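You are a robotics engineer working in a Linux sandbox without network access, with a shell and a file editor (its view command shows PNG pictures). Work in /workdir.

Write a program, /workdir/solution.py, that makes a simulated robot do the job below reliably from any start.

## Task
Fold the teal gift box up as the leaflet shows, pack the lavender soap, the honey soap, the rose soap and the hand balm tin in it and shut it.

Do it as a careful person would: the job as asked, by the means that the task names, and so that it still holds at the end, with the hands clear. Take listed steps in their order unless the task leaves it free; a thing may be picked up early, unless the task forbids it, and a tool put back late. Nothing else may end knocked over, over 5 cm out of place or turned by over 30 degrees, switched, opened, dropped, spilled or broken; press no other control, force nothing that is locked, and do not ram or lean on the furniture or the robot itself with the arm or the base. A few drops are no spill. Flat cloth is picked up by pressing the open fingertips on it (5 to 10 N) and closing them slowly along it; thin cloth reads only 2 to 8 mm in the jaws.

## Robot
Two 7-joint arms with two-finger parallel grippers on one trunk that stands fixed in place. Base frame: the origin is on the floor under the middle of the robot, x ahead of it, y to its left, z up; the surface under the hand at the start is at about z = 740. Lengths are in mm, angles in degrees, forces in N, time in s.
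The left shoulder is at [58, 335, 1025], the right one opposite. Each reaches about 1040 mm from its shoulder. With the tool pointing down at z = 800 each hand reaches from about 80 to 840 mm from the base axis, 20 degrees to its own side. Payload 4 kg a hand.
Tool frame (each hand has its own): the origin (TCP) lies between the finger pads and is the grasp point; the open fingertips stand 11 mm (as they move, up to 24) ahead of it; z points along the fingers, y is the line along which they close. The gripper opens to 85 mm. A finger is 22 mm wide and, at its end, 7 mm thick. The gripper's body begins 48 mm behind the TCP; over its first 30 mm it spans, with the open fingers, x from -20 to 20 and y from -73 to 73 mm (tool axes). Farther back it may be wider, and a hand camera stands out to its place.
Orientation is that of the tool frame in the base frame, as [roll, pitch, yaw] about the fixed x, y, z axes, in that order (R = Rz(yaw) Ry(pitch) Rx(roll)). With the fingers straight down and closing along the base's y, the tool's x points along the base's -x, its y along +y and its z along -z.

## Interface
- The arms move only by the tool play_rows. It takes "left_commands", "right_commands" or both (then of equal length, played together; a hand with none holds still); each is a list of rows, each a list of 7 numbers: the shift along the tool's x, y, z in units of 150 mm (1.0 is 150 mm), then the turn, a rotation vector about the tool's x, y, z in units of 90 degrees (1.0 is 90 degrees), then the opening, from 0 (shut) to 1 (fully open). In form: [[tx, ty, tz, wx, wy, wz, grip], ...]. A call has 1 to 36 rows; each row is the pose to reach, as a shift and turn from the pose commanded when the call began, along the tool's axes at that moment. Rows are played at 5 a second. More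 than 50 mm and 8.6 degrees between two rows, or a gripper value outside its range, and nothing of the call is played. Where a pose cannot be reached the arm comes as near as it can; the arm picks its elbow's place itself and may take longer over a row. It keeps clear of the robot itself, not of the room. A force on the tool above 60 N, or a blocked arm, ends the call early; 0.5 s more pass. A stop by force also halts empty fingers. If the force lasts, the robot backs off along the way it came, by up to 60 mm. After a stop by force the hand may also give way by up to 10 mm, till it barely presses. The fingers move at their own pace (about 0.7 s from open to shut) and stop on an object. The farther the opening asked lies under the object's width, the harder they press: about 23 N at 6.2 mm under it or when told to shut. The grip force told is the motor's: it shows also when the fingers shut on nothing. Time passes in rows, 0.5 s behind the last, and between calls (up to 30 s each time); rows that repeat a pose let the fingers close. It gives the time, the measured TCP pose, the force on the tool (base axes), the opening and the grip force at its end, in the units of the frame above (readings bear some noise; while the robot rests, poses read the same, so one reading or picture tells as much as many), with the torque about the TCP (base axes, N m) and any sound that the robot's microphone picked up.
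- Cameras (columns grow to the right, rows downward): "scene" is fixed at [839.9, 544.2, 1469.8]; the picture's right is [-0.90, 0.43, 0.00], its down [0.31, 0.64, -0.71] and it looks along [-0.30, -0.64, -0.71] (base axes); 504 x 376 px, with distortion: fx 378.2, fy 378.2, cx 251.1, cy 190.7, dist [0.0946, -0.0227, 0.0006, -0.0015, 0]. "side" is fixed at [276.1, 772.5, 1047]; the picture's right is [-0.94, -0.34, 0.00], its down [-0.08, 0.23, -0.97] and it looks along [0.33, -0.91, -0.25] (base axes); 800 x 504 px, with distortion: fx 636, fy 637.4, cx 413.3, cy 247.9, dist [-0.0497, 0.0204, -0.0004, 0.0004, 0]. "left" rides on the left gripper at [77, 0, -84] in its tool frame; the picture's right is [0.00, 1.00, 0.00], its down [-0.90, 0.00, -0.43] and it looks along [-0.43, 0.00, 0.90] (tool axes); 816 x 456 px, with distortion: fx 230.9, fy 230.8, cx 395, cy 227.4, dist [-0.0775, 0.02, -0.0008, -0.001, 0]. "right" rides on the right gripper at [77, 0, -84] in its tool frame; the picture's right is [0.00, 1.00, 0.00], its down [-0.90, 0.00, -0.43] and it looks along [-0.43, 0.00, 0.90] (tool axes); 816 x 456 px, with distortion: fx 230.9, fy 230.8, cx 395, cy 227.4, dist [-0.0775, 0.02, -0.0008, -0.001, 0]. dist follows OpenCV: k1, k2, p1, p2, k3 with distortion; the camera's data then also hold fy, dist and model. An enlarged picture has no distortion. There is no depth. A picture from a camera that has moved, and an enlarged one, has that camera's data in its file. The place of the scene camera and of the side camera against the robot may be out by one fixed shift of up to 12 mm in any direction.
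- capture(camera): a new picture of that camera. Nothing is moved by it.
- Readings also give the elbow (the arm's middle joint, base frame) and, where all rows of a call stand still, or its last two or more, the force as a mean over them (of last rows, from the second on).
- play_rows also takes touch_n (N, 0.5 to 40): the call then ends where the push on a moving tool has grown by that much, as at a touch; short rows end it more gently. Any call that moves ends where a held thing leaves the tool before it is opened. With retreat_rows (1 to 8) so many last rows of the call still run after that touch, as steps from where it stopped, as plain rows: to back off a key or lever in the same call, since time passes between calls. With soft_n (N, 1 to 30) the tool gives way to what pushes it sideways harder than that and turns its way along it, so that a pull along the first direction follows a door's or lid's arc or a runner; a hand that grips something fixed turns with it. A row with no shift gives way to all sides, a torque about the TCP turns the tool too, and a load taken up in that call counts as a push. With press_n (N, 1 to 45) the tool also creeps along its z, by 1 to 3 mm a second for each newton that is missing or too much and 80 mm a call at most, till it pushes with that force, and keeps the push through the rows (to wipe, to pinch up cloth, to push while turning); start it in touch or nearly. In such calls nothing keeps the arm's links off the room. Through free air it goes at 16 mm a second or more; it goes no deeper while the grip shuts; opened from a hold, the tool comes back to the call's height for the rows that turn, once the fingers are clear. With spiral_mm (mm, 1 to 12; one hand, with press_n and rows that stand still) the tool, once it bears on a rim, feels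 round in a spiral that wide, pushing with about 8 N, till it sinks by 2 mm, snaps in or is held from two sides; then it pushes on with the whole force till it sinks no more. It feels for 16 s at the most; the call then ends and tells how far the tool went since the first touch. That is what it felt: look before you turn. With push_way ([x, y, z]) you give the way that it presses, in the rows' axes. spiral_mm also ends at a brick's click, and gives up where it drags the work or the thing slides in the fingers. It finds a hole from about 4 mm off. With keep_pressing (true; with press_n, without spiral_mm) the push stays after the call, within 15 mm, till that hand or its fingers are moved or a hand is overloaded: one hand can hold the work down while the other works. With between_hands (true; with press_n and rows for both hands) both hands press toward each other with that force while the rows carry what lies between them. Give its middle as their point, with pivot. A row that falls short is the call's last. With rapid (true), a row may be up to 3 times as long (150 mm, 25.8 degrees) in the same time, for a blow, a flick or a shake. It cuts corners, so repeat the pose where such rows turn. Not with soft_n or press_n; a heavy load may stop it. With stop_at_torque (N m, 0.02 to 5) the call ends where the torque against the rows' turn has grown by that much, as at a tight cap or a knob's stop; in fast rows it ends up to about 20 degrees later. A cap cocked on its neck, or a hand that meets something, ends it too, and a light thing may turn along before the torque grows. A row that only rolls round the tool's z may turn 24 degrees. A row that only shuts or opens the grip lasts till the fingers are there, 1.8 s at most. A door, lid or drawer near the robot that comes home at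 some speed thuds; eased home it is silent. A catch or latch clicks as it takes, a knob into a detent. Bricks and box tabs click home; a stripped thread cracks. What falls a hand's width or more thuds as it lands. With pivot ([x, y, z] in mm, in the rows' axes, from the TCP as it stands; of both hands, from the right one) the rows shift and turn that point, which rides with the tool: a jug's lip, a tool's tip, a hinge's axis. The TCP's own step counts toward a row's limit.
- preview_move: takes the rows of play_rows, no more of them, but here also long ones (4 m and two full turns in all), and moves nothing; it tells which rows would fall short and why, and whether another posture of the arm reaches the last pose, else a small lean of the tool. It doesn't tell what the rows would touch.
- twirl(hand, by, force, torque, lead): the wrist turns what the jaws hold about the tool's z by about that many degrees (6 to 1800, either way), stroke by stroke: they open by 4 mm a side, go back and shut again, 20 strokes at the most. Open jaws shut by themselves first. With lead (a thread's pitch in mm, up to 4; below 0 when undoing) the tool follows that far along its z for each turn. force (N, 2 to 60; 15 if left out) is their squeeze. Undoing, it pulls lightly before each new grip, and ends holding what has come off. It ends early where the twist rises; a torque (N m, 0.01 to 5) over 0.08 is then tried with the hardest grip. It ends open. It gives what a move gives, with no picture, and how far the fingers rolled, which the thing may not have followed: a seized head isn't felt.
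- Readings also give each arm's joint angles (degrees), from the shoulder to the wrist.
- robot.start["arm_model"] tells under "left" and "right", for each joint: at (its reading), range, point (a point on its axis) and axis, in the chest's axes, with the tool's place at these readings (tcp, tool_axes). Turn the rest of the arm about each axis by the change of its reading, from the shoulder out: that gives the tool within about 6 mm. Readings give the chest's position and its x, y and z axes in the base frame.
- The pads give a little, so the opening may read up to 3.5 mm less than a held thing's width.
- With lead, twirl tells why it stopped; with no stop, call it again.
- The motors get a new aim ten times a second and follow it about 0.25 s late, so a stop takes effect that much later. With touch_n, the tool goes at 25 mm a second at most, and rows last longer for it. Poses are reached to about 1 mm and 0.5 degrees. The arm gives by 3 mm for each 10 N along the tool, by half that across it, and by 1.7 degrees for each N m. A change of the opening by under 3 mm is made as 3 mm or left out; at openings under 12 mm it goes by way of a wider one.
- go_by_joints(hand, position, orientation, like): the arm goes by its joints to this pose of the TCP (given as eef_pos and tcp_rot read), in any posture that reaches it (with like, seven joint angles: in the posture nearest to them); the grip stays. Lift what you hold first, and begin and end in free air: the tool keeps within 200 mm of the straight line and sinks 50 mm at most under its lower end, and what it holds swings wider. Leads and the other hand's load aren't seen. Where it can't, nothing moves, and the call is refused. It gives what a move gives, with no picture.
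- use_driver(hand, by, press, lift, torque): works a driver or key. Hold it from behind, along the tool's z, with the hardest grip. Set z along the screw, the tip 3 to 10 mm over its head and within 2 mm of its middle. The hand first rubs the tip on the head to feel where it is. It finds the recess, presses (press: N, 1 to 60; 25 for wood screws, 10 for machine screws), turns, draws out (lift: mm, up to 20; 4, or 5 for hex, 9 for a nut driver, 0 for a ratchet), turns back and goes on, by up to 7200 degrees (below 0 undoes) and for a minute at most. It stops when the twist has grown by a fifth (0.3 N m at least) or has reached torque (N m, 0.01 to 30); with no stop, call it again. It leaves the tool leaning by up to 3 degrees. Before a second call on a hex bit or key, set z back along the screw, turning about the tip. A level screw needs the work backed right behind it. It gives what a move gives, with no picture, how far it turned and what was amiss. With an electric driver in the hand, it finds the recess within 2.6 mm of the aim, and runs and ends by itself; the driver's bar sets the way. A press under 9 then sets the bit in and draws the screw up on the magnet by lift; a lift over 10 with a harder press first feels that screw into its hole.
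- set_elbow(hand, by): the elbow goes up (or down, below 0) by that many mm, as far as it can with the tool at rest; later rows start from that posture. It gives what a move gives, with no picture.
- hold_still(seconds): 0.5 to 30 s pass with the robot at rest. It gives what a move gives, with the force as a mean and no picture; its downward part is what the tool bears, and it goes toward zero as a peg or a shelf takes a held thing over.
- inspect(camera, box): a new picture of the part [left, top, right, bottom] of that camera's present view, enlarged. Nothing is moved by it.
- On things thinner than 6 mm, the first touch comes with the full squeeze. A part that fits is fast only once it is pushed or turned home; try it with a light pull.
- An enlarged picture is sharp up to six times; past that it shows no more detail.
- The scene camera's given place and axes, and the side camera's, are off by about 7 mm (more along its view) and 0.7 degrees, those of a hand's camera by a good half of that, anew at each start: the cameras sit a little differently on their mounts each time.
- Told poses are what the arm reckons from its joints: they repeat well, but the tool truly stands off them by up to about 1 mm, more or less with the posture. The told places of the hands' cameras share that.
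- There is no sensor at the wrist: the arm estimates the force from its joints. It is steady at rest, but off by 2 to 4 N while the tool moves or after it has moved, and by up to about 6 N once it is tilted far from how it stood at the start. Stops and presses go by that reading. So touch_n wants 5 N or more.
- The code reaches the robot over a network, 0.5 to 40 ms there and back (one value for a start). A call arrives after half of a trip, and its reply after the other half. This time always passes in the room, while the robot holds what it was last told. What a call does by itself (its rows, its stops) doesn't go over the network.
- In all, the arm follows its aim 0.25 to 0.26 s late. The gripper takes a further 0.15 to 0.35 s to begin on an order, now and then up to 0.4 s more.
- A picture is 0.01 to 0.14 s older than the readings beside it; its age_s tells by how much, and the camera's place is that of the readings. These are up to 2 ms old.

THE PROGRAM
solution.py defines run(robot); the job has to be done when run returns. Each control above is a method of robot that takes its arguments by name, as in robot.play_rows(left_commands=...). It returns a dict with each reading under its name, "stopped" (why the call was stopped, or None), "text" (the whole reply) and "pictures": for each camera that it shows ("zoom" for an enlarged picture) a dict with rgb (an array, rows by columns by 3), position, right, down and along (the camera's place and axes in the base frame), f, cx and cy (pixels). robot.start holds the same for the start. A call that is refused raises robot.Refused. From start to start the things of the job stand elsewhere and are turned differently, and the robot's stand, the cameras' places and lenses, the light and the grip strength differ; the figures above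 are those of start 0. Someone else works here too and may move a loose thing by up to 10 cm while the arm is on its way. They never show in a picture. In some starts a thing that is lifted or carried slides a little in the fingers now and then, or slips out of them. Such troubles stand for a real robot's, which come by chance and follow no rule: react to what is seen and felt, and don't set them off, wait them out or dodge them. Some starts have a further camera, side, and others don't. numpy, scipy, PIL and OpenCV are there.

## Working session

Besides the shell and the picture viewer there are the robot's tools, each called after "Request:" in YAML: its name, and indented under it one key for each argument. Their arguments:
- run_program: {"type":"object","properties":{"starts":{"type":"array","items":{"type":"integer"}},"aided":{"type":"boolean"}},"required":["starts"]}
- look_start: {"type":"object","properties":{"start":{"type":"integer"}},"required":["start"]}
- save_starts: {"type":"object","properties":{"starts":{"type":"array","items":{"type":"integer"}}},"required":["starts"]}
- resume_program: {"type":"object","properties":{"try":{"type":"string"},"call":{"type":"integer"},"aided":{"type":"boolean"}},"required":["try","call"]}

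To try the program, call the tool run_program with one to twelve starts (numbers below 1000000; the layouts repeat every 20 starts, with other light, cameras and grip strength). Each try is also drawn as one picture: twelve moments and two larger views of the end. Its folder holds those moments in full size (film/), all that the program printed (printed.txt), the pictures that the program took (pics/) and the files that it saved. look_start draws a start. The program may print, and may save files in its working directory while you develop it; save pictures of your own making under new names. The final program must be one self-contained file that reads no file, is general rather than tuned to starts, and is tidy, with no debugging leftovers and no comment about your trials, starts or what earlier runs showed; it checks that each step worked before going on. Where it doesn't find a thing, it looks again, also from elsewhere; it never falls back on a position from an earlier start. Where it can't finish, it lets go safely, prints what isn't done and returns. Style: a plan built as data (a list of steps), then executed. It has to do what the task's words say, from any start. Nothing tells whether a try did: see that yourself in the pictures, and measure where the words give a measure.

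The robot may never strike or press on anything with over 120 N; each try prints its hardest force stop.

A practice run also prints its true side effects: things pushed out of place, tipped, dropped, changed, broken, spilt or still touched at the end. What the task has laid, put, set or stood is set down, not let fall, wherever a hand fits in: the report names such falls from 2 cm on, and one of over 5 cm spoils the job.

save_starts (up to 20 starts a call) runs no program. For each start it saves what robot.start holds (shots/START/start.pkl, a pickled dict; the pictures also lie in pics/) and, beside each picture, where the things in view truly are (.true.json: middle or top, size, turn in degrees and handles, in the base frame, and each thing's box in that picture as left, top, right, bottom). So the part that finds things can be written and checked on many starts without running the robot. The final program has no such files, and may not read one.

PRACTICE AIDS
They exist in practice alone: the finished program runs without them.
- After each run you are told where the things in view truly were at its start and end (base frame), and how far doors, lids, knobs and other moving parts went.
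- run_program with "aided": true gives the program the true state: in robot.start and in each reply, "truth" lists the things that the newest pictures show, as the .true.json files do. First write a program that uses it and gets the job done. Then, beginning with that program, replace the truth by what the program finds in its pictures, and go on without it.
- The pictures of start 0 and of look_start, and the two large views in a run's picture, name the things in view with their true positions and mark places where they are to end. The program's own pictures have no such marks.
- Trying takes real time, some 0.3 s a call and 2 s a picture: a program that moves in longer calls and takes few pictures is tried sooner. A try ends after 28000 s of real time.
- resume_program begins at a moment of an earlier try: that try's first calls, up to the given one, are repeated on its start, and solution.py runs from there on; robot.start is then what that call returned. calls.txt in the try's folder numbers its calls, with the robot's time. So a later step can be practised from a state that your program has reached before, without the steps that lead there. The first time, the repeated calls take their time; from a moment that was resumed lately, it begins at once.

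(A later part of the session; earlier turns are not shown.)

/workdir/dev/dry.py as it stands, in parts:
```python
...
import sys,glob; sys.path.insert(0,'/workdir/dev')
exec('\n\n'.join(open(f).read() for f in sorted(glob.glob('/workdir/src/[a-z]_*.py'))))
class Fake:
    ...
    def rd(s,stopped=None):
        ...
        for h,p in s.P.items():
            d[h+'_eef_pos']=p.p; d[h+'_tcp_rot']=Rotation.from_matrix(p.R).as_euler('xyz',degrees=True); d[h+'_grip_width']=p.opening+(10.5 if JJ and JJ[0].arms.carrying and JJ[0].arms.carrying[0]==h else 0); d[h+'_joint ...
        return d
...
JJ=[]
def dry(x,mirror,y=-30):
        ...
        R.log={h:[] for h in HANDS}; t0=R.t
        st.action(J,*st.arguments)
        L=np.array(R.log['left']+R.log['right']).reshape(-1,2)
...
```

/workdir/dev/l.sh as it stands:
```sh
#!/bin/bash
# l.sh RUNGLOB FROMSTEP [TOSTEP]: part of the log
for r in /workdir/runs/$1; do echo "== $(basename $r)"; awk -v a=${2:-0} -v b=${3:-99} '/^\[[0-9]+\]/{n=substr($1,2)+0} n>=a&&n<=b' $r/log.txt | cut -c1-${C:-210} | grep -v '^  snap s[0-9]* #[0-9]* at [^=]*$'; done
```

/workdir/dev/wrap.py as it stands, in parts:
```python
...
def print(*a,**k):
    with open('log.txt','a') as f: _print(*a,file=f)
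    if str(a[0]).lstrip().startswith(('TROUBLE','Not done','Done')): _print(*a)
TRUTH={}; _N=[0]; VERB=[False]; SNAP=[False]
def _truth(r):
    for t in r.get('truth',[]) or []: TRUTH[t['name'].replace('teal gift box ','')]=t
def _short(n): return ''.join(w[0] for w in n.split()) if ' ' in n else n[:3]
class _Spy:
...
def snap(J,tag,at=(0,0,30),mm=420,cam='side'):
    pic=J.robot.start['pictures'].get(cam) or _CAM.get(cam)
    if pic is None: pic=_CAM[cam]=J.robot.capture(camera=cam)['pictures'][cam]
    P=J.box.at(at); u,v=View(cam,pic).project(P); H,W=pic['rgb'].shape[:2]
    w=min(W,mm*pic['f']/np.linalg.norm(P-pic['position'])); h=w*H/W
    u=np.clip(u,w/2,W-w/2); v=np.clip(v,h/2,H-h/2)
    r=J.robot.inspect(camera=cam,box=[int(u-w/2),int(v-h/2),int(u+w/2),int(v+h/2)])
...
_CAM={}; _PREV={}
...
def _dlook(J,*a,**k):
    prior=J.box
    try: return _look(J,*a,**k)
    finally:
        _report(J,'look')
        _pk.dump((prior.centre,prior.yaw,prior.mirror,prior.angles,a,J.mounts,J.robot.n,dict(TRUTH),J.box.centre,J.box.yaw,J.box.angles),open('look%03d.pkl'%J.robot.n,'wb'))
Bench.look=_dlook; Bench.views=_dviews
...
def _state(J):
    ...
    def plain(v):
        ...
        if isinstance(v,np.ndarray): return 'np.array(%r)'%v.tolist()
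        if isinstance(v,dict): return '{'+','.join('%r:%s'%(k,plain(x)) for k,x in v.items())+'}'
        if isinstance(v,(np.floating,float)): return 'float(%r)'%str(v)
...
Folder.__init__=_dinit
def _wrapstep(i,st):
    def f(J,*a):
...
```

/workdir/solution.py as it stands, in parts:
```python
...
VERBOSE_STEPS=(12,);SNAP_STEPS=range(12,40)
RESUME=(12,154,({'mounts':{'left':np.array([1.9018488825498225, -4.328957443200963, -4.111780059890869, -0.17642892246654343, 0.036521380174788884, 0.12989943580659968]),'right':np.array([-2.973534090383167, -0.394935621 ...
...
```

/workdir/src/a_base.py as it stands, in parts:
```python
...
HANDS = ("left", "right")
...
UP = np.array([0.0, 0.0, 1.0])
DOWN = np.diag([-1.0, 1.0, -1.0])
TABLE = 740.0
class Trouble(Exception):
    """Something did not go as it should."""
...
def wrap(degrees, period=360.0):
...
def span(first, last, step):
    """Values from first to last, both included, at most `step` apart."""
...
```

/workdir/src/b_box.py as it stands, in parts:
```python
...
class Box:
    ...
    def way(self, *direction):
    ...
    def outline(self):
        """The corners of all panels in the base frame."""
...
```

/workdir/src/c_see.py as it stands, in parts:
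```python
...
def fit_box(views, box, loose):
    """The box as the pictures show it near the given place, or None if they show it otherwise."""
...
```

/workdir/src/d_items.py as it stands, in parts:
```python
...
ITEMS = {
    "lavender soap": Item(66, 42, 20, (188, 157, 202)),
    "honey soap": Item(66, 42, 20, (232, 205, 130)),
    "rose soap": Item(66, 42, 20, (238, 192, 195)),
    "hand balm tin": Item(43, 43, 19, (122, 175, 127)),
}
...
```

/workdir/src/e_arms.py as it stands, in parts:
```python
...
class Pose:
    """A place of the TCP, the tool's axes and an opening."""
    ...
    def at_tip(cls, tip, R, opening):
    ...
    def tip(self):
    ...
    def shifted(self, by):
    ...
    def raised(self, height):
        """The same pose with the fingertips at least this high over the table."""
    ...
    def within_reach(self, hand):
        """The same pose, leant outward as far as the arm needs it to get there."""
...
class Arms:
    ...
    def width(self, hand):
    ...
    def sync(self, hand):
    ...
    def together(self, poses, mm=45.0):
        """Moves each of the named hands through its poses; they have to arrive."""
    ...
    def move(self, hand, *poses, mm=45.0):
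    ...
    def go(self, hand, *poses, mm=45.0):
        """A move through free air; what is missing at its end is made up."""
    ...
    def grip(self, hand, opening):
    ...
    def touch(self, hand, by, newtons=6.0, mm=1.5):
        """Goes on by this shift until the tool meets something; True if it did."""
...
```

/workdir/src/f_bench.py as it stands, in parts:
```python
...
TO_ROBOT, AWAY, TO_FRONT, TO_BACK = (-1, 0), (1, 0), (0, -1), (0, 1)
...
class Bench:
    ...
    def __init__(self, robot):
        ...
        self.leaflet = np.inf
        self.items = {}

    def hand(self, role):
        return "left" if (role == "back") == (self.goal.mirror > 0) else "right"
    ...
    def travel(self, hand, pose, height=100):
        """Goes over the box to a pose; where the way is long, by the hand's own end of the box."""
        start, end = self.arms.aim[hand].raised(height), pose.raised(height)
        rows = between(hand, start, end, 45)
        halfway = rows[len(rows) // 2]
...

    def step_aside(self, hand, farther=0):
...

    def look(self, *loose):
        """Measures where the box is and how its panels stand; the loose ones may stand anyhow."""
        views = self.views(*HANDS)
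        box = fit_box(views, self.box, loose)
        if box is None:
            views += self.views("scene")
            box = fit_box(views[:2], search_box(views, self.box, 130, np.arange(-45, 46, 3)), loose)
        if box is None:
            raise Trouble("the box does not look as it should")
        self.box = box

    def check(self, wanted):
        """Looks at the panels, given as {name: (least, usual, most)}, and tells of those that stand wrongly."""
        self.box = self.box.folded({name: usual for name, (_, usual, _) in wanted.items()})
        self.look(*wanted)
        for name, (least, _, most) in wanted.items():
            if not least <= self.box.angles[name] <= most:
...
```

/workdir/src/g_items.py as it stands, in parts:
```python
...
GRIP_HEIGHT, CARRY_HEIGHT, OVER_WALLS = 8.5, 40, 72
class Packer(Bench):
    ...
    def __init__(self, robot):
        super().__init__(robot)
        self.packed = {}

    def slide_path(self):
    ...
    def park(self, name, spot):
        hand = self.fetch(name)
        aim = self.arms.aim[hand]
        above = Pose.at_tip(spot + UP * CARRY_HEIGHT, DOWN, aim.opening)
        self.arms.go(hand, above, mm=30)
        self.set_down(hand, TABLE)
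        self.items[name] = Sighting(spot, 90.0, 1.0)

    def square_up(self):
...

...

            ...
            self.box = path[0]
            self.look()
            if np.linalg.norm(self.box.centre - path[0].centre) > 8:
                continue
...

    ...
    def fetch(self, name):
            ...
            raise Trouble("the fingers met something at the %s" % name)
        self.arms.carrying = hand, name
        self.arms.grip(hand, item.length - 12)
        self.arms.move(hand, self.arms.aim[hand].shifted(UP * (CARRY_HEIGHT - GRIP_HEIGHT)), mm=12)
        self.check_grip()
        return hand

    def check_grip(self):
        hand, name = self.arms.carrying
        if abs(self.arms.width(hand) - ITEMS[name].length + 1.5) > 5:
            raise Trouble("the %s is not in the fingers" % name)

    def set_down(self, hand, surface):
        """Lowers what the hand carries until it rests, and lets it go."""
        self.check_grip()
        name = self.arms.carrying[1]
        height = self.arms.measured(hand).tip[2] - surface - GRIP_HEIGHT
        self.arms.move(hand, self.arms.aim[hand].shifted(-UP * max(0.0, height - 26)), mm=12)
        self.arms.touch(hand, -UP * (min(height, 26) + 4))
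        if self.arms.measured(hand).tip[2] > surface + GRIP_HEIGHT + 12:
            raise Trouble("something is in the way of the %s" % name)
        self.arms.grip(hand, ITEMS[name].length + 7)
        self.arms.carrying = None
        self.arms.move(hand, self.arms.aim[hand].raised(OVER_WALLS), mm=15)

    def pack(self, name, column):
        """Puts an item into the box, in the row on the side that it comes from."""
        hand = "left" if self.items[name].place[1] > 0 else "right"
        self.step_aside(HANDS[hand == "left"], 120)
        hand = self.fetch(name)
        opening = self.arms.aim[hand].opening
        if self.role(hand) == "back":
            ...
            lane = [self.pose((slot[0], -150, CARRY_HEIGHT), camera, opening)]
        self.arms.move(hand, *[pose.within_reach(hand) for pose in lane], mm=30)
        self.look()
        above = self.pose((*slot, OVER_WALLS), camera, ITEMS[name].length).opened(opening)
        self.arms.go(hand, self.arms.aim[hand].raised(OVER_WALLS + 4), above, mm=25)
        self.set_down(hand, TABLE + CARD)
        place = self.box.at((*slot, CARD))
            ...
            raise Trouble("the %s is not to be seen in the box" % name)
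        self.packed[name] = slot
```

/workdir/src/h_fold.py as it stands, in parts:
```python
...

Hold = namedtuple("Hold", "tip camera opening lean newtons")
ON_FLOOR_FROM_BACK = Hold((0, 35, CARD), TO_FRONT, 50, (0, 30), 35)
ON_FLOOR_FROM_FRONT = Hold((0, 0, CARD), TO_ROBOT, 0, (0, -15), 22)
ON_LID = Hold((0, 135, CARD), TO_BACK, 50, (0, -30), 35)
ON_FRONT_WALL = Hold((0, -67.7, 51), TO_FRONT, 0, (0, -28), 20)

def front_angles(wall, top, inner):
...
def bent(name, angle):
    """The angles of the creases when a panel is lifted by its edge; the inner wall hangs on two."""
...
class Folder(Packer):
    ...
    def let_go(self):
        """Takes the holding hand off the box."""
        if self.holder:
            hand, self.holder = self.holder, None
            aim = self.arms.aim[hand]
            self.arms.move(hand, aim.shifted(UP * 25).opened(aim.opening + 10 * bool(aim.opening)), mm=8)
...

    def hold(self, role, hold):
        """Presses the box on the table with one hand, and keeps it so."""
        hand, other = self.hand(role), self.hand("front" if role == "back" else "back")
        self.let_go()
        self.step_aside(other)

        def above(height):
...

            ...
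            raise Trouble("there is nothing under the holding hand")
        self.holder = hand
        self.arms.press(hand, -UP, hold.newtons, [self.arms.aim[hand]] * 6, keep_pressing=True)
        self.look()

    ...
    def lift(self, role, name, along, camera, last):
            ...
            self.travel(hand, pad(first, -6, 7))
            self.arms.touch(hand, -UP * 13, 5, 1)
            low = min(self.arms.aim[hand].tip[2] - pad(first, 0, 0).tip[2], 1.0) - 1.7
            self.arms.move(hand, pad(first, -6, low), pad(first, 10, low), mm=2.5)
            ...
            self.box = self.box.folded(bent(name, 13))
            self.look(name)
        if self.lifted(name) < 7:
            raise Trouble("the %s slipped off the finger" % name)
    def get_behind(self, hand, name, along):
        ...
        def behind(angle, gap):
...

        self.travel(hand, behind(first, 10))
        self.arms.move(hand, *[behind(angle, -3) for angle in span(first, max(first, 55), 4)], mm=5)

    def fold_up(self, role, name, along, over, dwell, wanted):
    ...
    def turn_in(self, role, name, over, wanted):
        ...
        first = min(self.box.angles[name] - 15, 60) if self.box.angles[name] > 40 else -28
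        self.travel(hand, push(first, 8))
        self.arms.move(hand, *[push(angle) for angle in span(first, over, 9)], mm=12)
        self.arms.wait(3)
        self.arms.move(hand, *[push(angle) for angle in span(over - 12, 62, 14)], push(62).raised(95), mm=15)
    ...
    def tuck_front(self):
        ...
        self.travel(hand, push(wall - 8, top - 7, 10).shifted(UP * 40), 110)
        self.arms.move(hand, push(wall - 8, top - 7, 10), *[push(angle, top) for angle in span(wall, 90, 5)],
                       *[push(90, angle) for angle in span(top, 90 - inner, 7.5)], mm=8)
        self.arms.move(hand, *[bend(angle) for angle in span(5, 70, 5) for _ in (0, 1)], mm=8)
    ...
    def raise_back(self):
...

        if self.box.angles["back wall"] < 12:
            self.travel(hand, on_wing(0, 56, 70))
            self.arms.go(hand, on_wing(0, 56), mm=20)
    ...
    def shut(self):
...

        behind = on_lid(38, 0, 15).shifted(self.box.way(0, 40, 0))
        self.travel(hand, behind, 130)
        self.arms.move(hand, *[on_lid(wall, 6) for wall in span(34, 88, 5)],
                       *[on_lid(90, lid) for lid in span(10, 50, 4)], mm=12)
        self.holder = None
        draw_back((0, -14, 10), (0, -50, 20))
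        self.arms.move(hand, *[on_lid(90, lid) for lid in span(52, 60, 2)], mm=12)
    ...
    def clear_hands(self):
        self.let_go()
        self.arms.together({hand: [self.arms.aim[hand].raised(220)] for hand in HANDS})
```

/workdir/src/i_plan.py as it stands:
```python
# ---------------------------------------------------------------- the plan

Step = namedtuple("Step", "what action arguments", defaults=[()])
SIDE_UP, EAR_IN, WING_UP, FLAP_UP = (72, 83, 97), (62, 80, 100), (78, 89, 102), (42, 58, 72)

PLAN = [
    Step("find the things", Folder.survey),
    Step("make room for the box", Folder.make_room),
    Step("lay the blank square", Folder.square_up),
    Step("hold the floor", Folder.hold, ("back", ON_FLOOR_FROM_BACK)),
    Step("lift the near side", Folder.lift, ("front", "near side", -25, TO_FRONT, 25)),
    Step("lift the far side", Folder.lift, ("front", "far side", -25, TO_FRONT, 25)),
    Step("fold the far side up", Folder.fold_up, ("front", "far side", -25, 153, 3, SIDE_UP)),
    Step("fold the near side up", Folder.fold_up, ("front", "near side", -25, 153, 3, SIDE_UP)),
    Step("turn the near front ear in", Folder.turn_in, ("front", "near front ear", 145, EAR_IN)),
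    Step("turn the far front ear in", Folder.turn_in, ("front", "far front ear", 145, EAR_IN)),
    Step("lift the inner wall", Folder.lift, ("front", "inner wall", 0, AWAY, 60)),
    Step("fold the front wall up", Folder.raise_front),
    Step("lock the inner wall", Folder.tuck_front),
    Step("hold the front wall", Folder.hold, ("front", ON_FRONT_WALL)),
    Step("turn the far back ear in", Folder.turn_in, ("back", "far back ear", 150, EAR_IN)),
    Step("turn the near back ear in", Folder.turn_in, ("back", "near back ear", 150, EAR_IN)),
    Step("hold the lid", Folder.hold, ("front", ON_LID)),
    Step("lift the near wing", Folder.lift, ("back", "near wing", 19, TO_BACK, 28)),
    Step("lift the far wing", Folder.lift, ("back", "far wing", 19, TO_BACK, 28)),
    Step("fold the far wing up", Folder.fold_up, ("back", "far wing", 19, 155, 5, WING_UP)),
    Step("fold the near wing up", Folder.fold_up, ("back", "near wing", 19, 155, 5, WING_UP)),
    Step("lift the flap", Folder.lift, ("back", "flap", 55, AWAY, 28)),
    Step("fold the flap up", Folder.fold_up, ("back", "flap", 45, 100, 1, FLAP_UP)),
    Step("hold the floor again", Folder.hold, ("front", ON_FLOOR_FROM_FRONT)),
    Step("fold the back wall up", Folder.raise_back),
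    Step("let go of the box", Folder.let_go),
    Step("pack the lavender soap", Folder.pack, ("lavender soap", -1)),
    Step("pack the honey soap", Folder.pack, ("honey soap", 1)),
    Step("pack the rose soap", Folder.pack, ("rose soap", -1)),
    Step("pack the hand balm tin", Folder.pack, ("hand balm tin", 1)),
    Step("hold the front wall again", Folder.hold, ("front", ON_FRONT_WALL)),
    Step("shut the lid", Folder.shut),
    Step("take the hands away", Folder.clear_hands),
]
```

```bash
cd /workdir && dev/l.sh '049*'
```

```text
== 049_start3
[12] lock the inner wall #154 t=267 wall=0
   #155 t=275 L[0.7 -166.0 102.0] F[0 0 0] w60 
   #156 t=280 L[0.7 -62.5 54.3] F[0 -2 5] w60 
   #157 t=287 L[1.6 -55.6 17.5] F[1 2 9] w23 
   #158 t=288 L[1.0 -54.5 13.3] F[2 -2 2] w26 
   #159 t=292 L[0.7 -62.1 15.3] F[3 -3 -8] w9 
   #160 t=292 L[0.7 -62.1 15.4] F[3 -3 -9] w9 
   #161 t=295 L[0.2 -62.5 14.6] F[1 0 -1] w30 
   #162 t=296 L[0.5 -64.2 70.7] F[1 0 0] w30 
   #163 t=298 L[0.8 -61.0 66.2] F[0 1 1] w0 
   #164 t=301 L[0.2 -60.0 51.8] F[1 0 1] w0 heard: click, click
   #165 t=303 L[0.6 -58.8 50.3] F[-4 1 26] w0 
   #166 t=304 L[1.0 -60.8 68.3] F[0 0 -1] w0 
   #167 t=306 L[0.5 -151.5 98.0] F[1 -2 0] w0 
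   #168 t=306 L[-0.4 -151.0 109.7] F[1 -1 -1] w0 
  look #170 at [448.0 38.0] 181.1 err [-0.4 -1.7] 0.1 fw=86/89 wt=90/89 iw=90/90 ns=89/89 fs=90/89 nfe=84/90 ffe=90/90 nbe=-16/-17 fbe=-13/-10
[13] hold the front wall #172 t=306 wall=49
  look #180 at [448.0 38.0] 180.9 err [-0.0 -0.8] -0.1 fw=90/89 nbe=-17/-17 fbe=-10/-10
  look #185 at [448.0 38.0] 180.9 err [0.1 -1.0] -0.1 nfe=82/90
[14] turn the far back ear in #186 t=329 wall=71
   wait: {'fw': 89.4, 'wt': 89.3, 'iw': 89.8, 'ns': 89.2, 'fs': 90.7, 'nfe': 89.6, 'ffe': 89.6, 'nbe': -17.0, 'fbe': 146.6}
  look #195 at [448.0 39.0] 180.8 err [-0.4 0.2] -0.2 fw=92/89 nfe=84/90 fbe=80/83
[15] turn the near back ear in #196 t=344 wall=97
   wait: {'fw': 89.4, 'wt': 89.3, 'iw': 89.8, 'ns': 89.2, 'fs': 90.7, 'nfe': 89.6, 'ffe': 89.6, 'nbe': 145.6, 'fbe': 83.4}
  look #205 at [448.0 38.0] 180.7 err [-0.0 0.5] -0.3 fw=91/89 wt=92/89 nbe=80/83
[16] hold the lid #206 t=361 wall=123
  look #212 at [448.0 38.0] 180.9 err [0.1 -0.1] -0.1 nbe=79/83
  look #217 at [448.0 37.0] 180.9 err [-0.5 -0.8] -0.1
[17] lift the near wing #218 t=378 wall=140
   wait: {'fw': 89.4, 'wt': 89.3, 'iw': 89.8, 'ns': 89.2, 'fs': 90.6, 'nfe': 89.6, 'ffe': 89.6, 'nbe': 82.8, 'fbe': 83.4, 'nw': 22.3}
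  look #229 at [451.0 36.0] 181.3 err [0.7 -0.9] 0.3 nw=8/6
[18] lift the far wing #230 t=399 wall=168
   wait: {'fw': 30.5, 'wt': 89.3, 'iw': 89.8, 'ns': 89.2, 'fs': 90.6, 'nfe': 89.6, 'ffe': 89.6, 'nbe': 82.8, 'fbe': 83.4, 'nw': 6.4}
  look #241 at [452.0 36.0] 181.0 err [0.8 -0.2] -0.0 fw=11/12
[19] fold the far wing up #242 t=414 wall=190
   wait: {'fw': 152.8, 'wt': 89.3, 'iw': 89.8, 'ns': 89.2, 'fs': 90.6, 'nfe': 89.6, 'ffe': 89.6, 'nbe': 82.8, 'fbe': 83.4, 'nw': 6.4}
  look #252 at [451.0 35.0] 181.0 err [0.3 -0.6] 0.0 nw=7/6 fw=89/89
[20] fold the near wing up #253 t=435 wall=219
   wait: {'fw': 89.1, 'wt': 89.3, 'iw': 89.9, 'ns': 89.2, 'fs': 90.6, 'nfe': 89.6, 'ffe': 89.6, 'nbe': 82.8, 'fbe': 83.4, 'nw': 152.7}
  look #262 at [452.0 35.0] 181.6 err [0.0 -0.4] -0.4 nw=89/89
[21] lift the flap #263 t=458 wall=251
   wait: {'fw': 89.1, 'wt': 89.3, 'iw': 89.9, 'fla': 24.7, 'ns': 89.2, 'fs': 90.6, 'nfe': 89.6, 'ffe': 89.6, 'nbe': 82.8, 'fbe': 83.4, 'nw': 89.1}
  look #273 at [452.0 35.0] 181.6 err [0.3 0.2] -0.4 fla=9/8
[22] fold the flap up #274 t=476 wall=272
   wait: {'fw': 89.1, 'wt': 89.3, 'iw': 89.9, 'fla': 94.1, 'ns': 89.2, 'fs': 90.6, 'nfe': 89.6, 'ffe': 89.6, 'nbe': 82.8, 'fbe': 83.4, 'nw': 89.1}
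  look #283 at [452.0 35.0] 181.6 err [0.3 -0.2] -0.4 fla=50/50
[23] hold the floor again #284 t=491 wall=295
  look #290 at [451.0 37.0] 181.8 err [0.2 -1.0] -0.2 fs=92/91
  look #295 at [451.0 37.0] 181.9 err [-0.4 -1.4] -0.1 fs=91/91 nbe=74/83 fw=88/89
[24] fold the back wall up #296 t=512 wall=316
   wait: {'fw': 90.3, 'wt': 89.3, 'iw': 89.9, 'bw': 46.1, 'fla': 49.9, 'ns': 89.1, 'fs': 89.7, 'nfe': 89.6, 'ffe': 89.6, 'nbe': 85.8, 'fbe': 86.3, 'nw': 89.1}
   wait: {'fw': 89.1, 'wt': 89.3, 'iw': 89.9, 'bw': 90.5, 'lid': 12.5, 'fla': 49.9, 'ns': 89.1, 'fs': 89.4, 'nfe': 89.6, 'ffe': 89.6, 'nbe': 90.0, 'fbe': 90.0, 'nw': 89.1}
  look #316 at [451.0 36.0] 181.5 err [-0.8 -0.2] -0.5 bw=43/43 fla=54/50 fbe=81/86
[25] let go of the box #317 t=550 wall=372
[26] pack the lavender soap #320 t=552 wall=375
  spot lave [602.0, 454.0] 30 s=0.90 err [2.0, -2.0] 0 z750 tilt0
  look #332 at [450.0 37.0] 181.7 err [-0.5 0.2] -0.3 fla=48/50 nfe=86/90
  spot lave [406.0, 61.0] 182 s=0.83 err [-0.0, -1.0] -0 z753 tilt0
[27] pack the honey soap #340 t=584 wall=402
  spot hone [400.0, 469.0] 90 s=0.85 err [0.0, -1.0] 1 z750 tilt0
  look #351 at [450.0 37.0] 181.6 err [-0.7 -0.2] -0.4 fla=46/50
  spot hone [495.0, 61.0] 182 s=0.64 err [0.0, -3.0] -0 z753 tilt0
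[28] pack the rose soap #359 t=611 wall=427
  spot rose [696.0, -135.0] 6 s=0.85 err [1.0, -1.0] 0 z750 tilt0
  look #371 at [451.0 35.0] 181.5 err [0.2 -2.1] -0.5 fw=84/89 bw=47/43 fs=88/89 nfe=82/90
  spot rose [406.0, 6.0] 182 s=0.60 err [-2.0, 2.0] 1 z753 tilt0
[29] pack the hand balm tin #379 t=648 wall=459
  spot hand [488.0, -410.0] 0 s=0.94 err [-1.0, 0.0] 83 z749 tilt0
  look #391 at [451.0 35.0] 181.6 err [0.1 -2.0] -0.4
  spot hand [494.0, 8.0] 0 s=0.87 err [-2.0, 0.0] -84 z752 tilt0
[30] hold the front wall again #399 t=678 wall=487
  look #406 at [452.0 35.0] 181.7 err [0.5 -2.4] -0.3 fw=89/89 wt=96/89 iw=92/90 bw=42/32 lid=4/-2 fla=50/45 fs=90/89 fbe=82/84 nw=99/89 fw=90/89
  look #411 at [452.0 35.0] 181.5 err [0.9 -1.2] 0.5 iw=91/90 lid=5/-2 fla=53/45 fbe=83/84
[31] shut the lid #412 t=698 wall=507
   wait: {'fw': 88.4, 'wt': 89.2, 'iw': 89.9, 'bw': 87.3, 'lid': 92.6, 'fla': 87.0, 'ns': 89.2, 'fs': 89.3, 'nfe': 89.6, 'ffe': 89.6, 'nbe': 89.4, 'fbe': 89.4, 'nw': 88.4}
   wait: {'fw': 88.4, 'wt': 89.2, 'iw': 89.9, 'bw': 87.3, 'lid': 92.6, 'fla': 87.0, 'ns': 89.2, 'fs': 89.3, 'nfe': 89.6, 'ffe': 89.6, 'nbe': 89.4, 'fbe': 89.4, 'nw': 88.4}
  look #433 at [451.0 39.0] 181.2 err [0.1 -1.0] 0.2 bw=89/87 lid=90/93 fla=87/87 nbe=90/89 fbe=90/89 nw=100/88 fw=90/88
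[32] take the hands away #434 t=746 wall=572
```

```bash
cd /workdir && python dev/m.py 3 'z*s2[5-9]' 'z*s3[0-2]'; ls runs/049_start3/film | head -20
```

```text
/workdir/runs/049_start3 8
00_267s.png
01_303s.png
02_321s.png
03_361s.png
04_408s.png
05_455s.png
06_481s.png
07_536s.png
08_596s.png
09_666s.png
10_702s.png
11_747s.png
```

View /workdir/v.png

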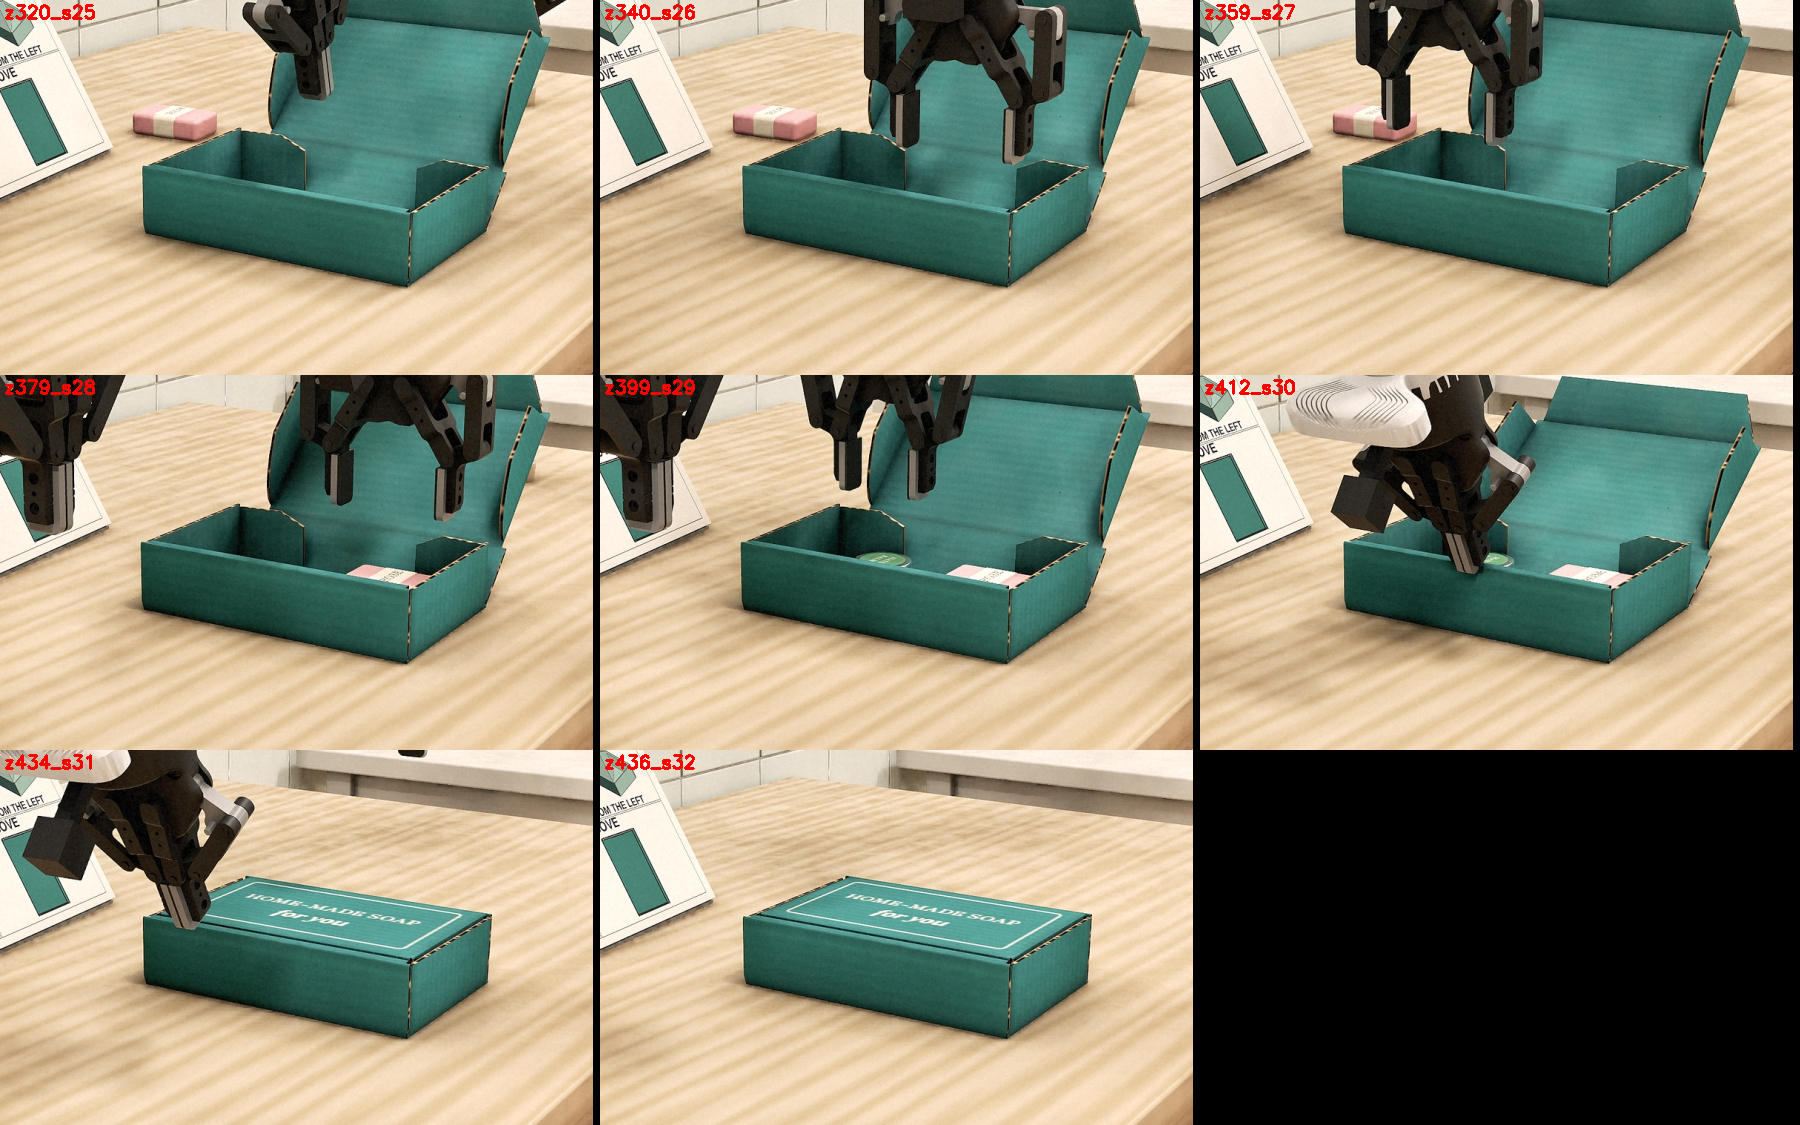

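```bash
cd /workdir && python - <<'P'
import re
def edit(f,*pairs):
    f='/workdir/src/'+f; s=open(f).read()
    for a,b in pairs:
        assert s.count(a)==1,(f,a,s.count(a))
        s=s.replace(a,b)
    open(f,'w').write(s)
edit('f_bench.py',
("        self.items = {}\n","        self.items = {}\n        self.unsure = ()\n"),
("""        start, end = self.arms.aim[hand].raised(height), pose.raised(height)
""","""        height = max(height, self.box.outline()[:, 2].max() - TABLE + 25)
        start, end = self.arms.aim[hand].raised(height), pose.raised(height)
"""),
("""    def look(self, *loose):
        \"\"\"Measures where the box is and how its panels stand; the loose ones may stand anyhow.\"\"\"
        views = self.views(*HANDS)
        box = fit_box(views, self.box, loose)
""","""    def look(self):
        \"\"\"Measures where the box is and how its panels stand; those that it is unsure of may stand anyhow.\"\"\"
        views = self.views(*HANDS)
        box = fit_box(views, self.box, self.unsure)
"""),
("np.arange(-45, 46, 3)), loose)","np.arange(-45, 46, 3)), self.unsure)"),
("""        self.box = box

    def check""","""        self.box, self.unsure = box, ()

    def check"""),
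("        self.look(*wanted)\n","        self.unsure = tuple(wanted)\n        self.look()\n"))
edit('g_items.py',
("        self.packed = {}\n","        self.trail = []\n"),
("""        aim = self.arms.aim[hand]
        above = Pose.at_tip(spot + UP * CARRY_HEIGHT, DOWN, aim.opening)
        self.arms.go(hand, above, mm=30)
""","""        self.carry(hand, Pose.at_tip(spot + UP * CARRY_HEIGHT, DOWN, self.arms.aim[hand].opening))
"""),
("        self.arms.carrying = hand, name\n","        self.arms.carrying, self.trail = (hand, name), []\n"),
("""        self.check_grip()
        return hand

    def check_grip(self):
        hand, name = self.arms.carrying
        if abs(self.arms.width(hand) - ITEMS[name].length + 1.5) > 5:
            raise Trouble("the %s is not in the fingers" % name)
""","""        self.check_grip()
        return hand

    def has_item(self):
        hand, name = self.arms.carrying
        return abs(self.arms.width(hand) - ITEMS[name].length + 1.5) < 5

    def check_grip(self):
        if not self.has_item():
            raise Trouble("the %s is not in the fingers" % self.arms.carrying[1])

    def carry(self, hand, *poses):
        for pose in poses:
            self.trail.append(self.arms.aim[hand])
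            self.arms.go(hand, pose.within_reach(hand), mm=30)
            self.check_grip()

    def put_back(self):
        \"\"\"Takes what is still in the fingers back the way it came and sets it down.\"\"\"
        hand = self.arms.carrying[0]
        if self.has_item():
            if self.trail:
                self.arms.move(hand, self.arms.aim[hand].raised(self.trail[-1].tip[2] - TABLE), *self.trail[::-1], mm=25)
            self.trail = []
            self.set_down(hand, TABLE)
        self.arms.carrying = None
"""),
("""        self.arms.move(hand, *[pose.within_reach(hand) for pose in lane], mm=30)
""","""        self.carry(hand, *lane)
"""),
("""        self.arms.go(hand, self.arms.aim[hand].raised(OVER_WALLS + 4), above, mm=25)
""","""        self.carry(hand, self.arms.aim[hand].raised(OVER_WALLS + 4), above)
"""),
("        self.packed[name] = slot\n",""))
edit('h_fold.py',
('"tip camera opening lean newtons"','"role tip camera opening lean newtons"'),
("Hold((0, 35,",'Hold("back", (0, 35,'),("Hold((0, 0,",'Hold("front", (0, 0,'),("Hold((0, 135,",'Hold("front", (0, 135,'),("Hold((0, -67.7,",'Hold("front", (0, -67.7,'),
("""        super().__init__(robot)
        self.holder = None
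""","""        super().__init__(robot)
        self.held = None
"""),
("""        if self.holder:
            hand, self.holder = self.holder, None
""","""        if self.held:
            hand, self.held = self.hand(self.held.role), None
"""),
("""    def hold(self, role, hold):
        \"\"\"Presses the box on the table with one hand, and keeps it so.\"\"\"
        hand, other = self.hand(role), self.hand("front" if role == "back" else "back")
        self.let_go()
        self.step_aside(other)
""","""    def back_off(self):
        \"\"\"Frees both hands, wherever a step has left them.\"\"\"
        if self.arms.carrying:
            self.put_back()
        for hand in HANDS:
            if not (self.held and hand == self.hand(self.held.role)):
                self.arms.sync(hand)
                self.arms.grip(hand, min(self.arms.width(hand) + 12, 85))
                aim = self.arms.aim[hand]
                self.arms.move(hand, aim.shifted(-np.clip(TABLE + 110 - aim.tip[2], 0, 80) * aim.R[:, 2]), mm=12)
        self.let_go()

    def hold(self, hold):
        \"\"\"Presses the box on the table with one hand and keeps it so; with None, leaves it alone.\"\"\"
        if hold == self.held:
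            return
        self.let_go()
        if hold is None:
            return
        hand = self.hand(hold.role)
        self.step_aside(HANDS[hand == "left"])
"""),
("        self.holder = hand\n","        self.held = hold\n"),
("""            self.arms.touch(hand, -UP * 13, 5, 1)
""","""            self.unsure = (name,)
            self.arms.touch(hand, -UP * 13, 5, 1)
"""),
("            self.look(name)\n","            self.look()\n"),
("""        self.travel(hand, behind(first, 10))
""","""        self.travel(hand, behind(first, 10))
        self.unsure = tuple(bent(name, 0))
"""),
("""        self.travel(hand, push(first, 8))
""","""        self.travel(hand, push(first, 8))
        self.unsure = (name,)
"""),
("""110)
        self.arms.move(hand, push(wall - 8""","""110)
        self.unsure = tuple(front_angles(0, 0, 0))
        self.arms.move(hand, push(wall - 8"""),
("""        if self.box.angles["back wall"] < 12:
""","""        self.unsure = ("back wall",)
        if self.box.angles["back wall"] < 12:
"""),
("""        behind = on_lid(38, 0, 15).shifted(self.box.way(0, 40, 0))
        self.travel(hand, behind, 130)
        self.arms.move(hand, *[on_lid(wall, 6) for wall in span(34, 88, 5)],
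                       *[on_lid(90, lid) for lid in span(10, 50, 4)], mm=12)
        self.holder = None
""","""        first, bend = self.box.angles["back wall"] - 8, np.clip(self.box.angles["lid"], 6, 46)
        self.travel(hand, on_lid(first, bend - 6, 15).shifted(self.box.way(0, 40, 0)), 130)
        self.unsure = ("back wall", "lid", "flap")
        self.arms.move(hand, *[on_lid(wall, bend) for wall in span(first, 88, 5)],
                       *[on_lid(90, lid) for lid in span(bend + 4, 50, 4)], mm=12)
        self.held = None
"""),
("""        self.let_go()
        self.arms.together({hand: [self.arms.aim[hand].raised(220)]""","""        self.arms.together({hand: [self.arms.aim[hand].raised(220)]"""))
open('/workdir/src/i_plan.py','w').write('''# ---------------------------------------------------------------- the plan

Step = namedtuple("Step", "what hold action arguments", defaults=[()])
SIDE_UP, EAR_IN, WING_UP, FLAP_UP = (72, 83, 97), (62, 80, 100), (78, 89, 102), (40, 52, 72)
TRIES = 4

PLAN = [
    Step("find the things", None, Folder.survey),
    Step("make room for the box", None, Folder.make_room),
    Step("lay the blank square", None, Folder.square_up),
    Step("lift the near side", ON_FLOOR_FROM_BACK, Folder.lift, ("front", "near side", -25, TO_FRONT, 30)),
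    Step("lift the far side", ON_FLOOR_FROM_BACK, Folder.lift, ("front", "far side", -25, TO_FRONT, 30)),
    Step("fold the far side up", ON_FLOOR_FROM_BACK, Folder.fold_up, ("front", "far side", -25, 153, 3, SIDE_UP)),
    Step("fold the near side up", ON_FLOOR_FROM_BACK, Folder.fold_up, ("front", "near side", -25, 153, 3, SIDE_UP)),
    Step("turn the near front ear in", ON_FLOOR_FROM_BACK, Folder.turn_in, ("front", "near front ear", 145, EAR_IN)),
    Step("turn the far front ear in", ON_FLOOR_FROM_BACK, Folder.turn_in, ("front", "far front ear", 145, EAR_IN)),
    Step("lift the inner wall", ON_FLOOR_FROM_BACK, Folder.lift, ("front", "inner wall", 0, AWAY, 60)),
    Step("fold the front wall up", ON_FLOOR_FROM_BACK, Folder.raise_front),
    Step("lock the inner wall", ON_FLOOR_FROM_BACK, Folder.tuck_front),
    Step("turn the far back ear in", ON_FRONT_WALL, Folder.turn_in, ("back", "far back ear", 150, EAR_IN)),
    Step("turn the near back ear in", ON_FRONT_WALL, Folder.turn_in, ("back", "near back ear", 150, EAR_IN)),
    Step("lift the near wing", ON_LID, Folder.lift, ("back", "near wing", 19, TO_BACK, 45)),
    Step("lift the far wing", ON_LID, Folder.lift, ("back", "far wing", 19, TO_BACK, 45)),
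    Step("fold the far wing up", ON_LID, Folder.fold_up, ("back", "far wing", 19, 155, 5, WING_UP)),
    Step("fold the near wing up", ON_LID, Folder.fold_up, ("back", "near wing", 19, 155, 5, WING_UP)),
    Step("lift the flap", ON_LID, Folder.lift, ("back", "flap", 55, AWAY, 45)),
    Step("fold the flap up", ON_LID, Folder.fold_up, ("back", "flap", 45, 100, 1, FLAP_UP)),
    Step("fold the back wall up", ON_FLOOR_FROM_FRONT, Folder.raise_back),
    Step("pack the lavender soap", None, Folder.pack, ("lavender soap", -1)),
    Step("pack the honey soap", None, Folder.pack, ("honey soap", 1)),
    Step("pack the rose soap", None, Folder.pack, ("rose soap", -1)),
    Step("pack the hand balm tin", None, Folder.pack, ("hand balm tin", 1)),
    Step("shut the lid", ON_FRONT_WALL, Folder.shut),
    Step("take the hands away", None, Folder.clear_hands),
]


def attempt(folder, what, *actions):
    """Runs the actions; tells whether they all worked."""
    try:
        for action in actions:
            action()
    except (Trouble, folder.robot.Refused) as trouble:
        print("Could not %s: %s." % (what, trouble))
        return False
    return True


def carry_out(folder, step):
    for _ in range(TRIES):
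        if attempt(folder, step.what, lambda: folder.hold(step.hold), lambda: step.action(folder, *step.arguments)):
            return True
        attempt(folder, "back off", folder.back_off)
    return False


def run(robot):
    folder = Folder(robot)
    for number, step in enumerate(PLAN):
        if not carry_out(folder, step):
            attempt(folder, "take the hands away", folder.clear_hands)
            print("Not done: %s." % "; ".join(rest.what for rest in PLAN[number:-1]))
            return
    print("Done: the box is folded, packed and shut.")
''')
f='/workdir/dev/wrap.py'; s=open(f).read()
a=s.index('def _wrapstep'); 
s=s[:a]+'''_carry=carry_out
def carry_out(J,st):
    i=_PLAN.index(st); _STEP[0]=i
    print(f"[{i}] {st.what} #{J.robot.n} t={J.robot.last['t']:.0f} wall={_time.time()-_T0:.0f}")
    open('state%02d_%d.txt'%(i,J.robot.n),'w').write('RESUME=(%d,%d,%s)\\n'%(i,J.robot.n,_state(J)))
    VERB[0]=i in VERBOSE_STEPS or i in FILM_STEPS; SNAP[0]=i in FILM_STEPS
    r=_carry(J,st)
    if i in SNAP_STEPS: snap(J,'s%02d'%i)
    return r
_attempt=attempt
def attempt(J,what,*a):
    try: ok=_attempt(J,what,*a)
    except Exception:
        print('TROUBLE crash '+_tb.format_exc()[-700:]); raise
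    if not ok:
        print('   ^ step %d call #%d'%(_STEP[0],J.robot.n))
        if J.box and not QUIET: snap(J,'fail')
    return ok
_T0=_time.time(); RESUME=None; VERBOSE_STEPS=(); FILM_STEPS=(); FILM_AT=((0,-60,40),260); SNAP_STEPS=(); LAST_STEP=99; _STEP=[0]; QUIET=False
_run=run
def run(robot):
    global PLAN,_PLAN
    _PLAN=PLAN; PLAN=PLAN[RESUME[0] if RESUME else 0:LAST_STEP+1]
    robot=_Spy(robot); _truth(robot.start)
    return _run(robot)
'''
s=s.replace("('TROUBLE','Not done','Done')","('TROUBLE','Not done','Done','Could','^')")
s=s.replace("    pic=J.robot.start['pictures'].get(cam) or _CAM.get(cam)\n","    if not RESUME and 'side' not in J.robot.start['pictures']: cam='scene'\n    pic=J.robot.start['pictures'].get(cam) or _CAM.get(cam)\n")
s=s.replace("    if pic is None: pic=_CAM[cam]=J.robot.capture(camera=cam)['pictures'][cam]\n","""    if pic is None:
        try: pic=_CAM[cam]=J.robot.capture(camera=cam)['pictures'][cam]
        except J.robot.Refused: return snap(J,tag,at,mm,'scene')
""")
s=s.replace("    prior=J.box\n","    prior=J.box; loose=J.unsure\n").replace("prior.angles,a,J.mounts","prior.angles,loose,J.mounts")
s=s.replace("        if isinstance(v,dict): return","        if isinstance(v,list): return '['+','.join(map(plain,v))+']'\n        if isinstance(v,dict): return")
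s=s.replace("def _short(n): return ''.join(w[0] for w in n.split()) if ' ' in n else n[:3]","def _short(n): return ''.join(w[0] for w in n.split())+'g'*n.endswith('wing') if ' ' in n else n[:3]")
open(f,'w').write(s)
f='/workdir/dev/dry.py'; s=open(f).read()
s=s.replace("        st.action(J,*st.arguments)","        J.hold(st.hold); st.action(J,*st.arguments)").replace("(10.5 if JJ","(10.5 if JJ")
s=s.replace("d[h+'_joint angles']","d[h+'_grip_width']=max(d[h+'_grip_width'],0); d[h+'_joint angles']")
open(f,'w').write(s)
P
python dev/dry.py | cut -c1-100 | tail -8; dev/mk.sh 'SNAP_STEPS=(2,11,20,24,26)'
```

```text
19 fold the flap up       406-440  180..270 12s | 494-524  180..270 12s | 524-553  180..270 12s
20 fold the back wall up  359-588   -0..270 52s | 448-660   -0..270 52s | 478-684   -0..270 53s
21 pack the lavender soap 364-618   -0..180 34s | 452-695   -0..180 34s | 481-721   -0..180 33s
22 pack the honey soap    395-618   -0..180 30s | 477-695   -0..180 30s | 505-721   -0..180 29s
23 pack the rose soap     344-570   -0.. 90 22s | 430-636   -0.. 90 22s | 458-659    0.. 90 23s
24 pack the hand balm tin 399-544    0.. 90 21s | 480-625    0.. 90 21s | 508-652    0.. 90 23s
25 shut the lid           355-541    0..270 58s | 444-610    0..270 58s | 474-634    0..270 59s
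26 take the hands away    380-474    0..270  1s | 464-544    0..270  1s | 493-569    0..270  1s
```

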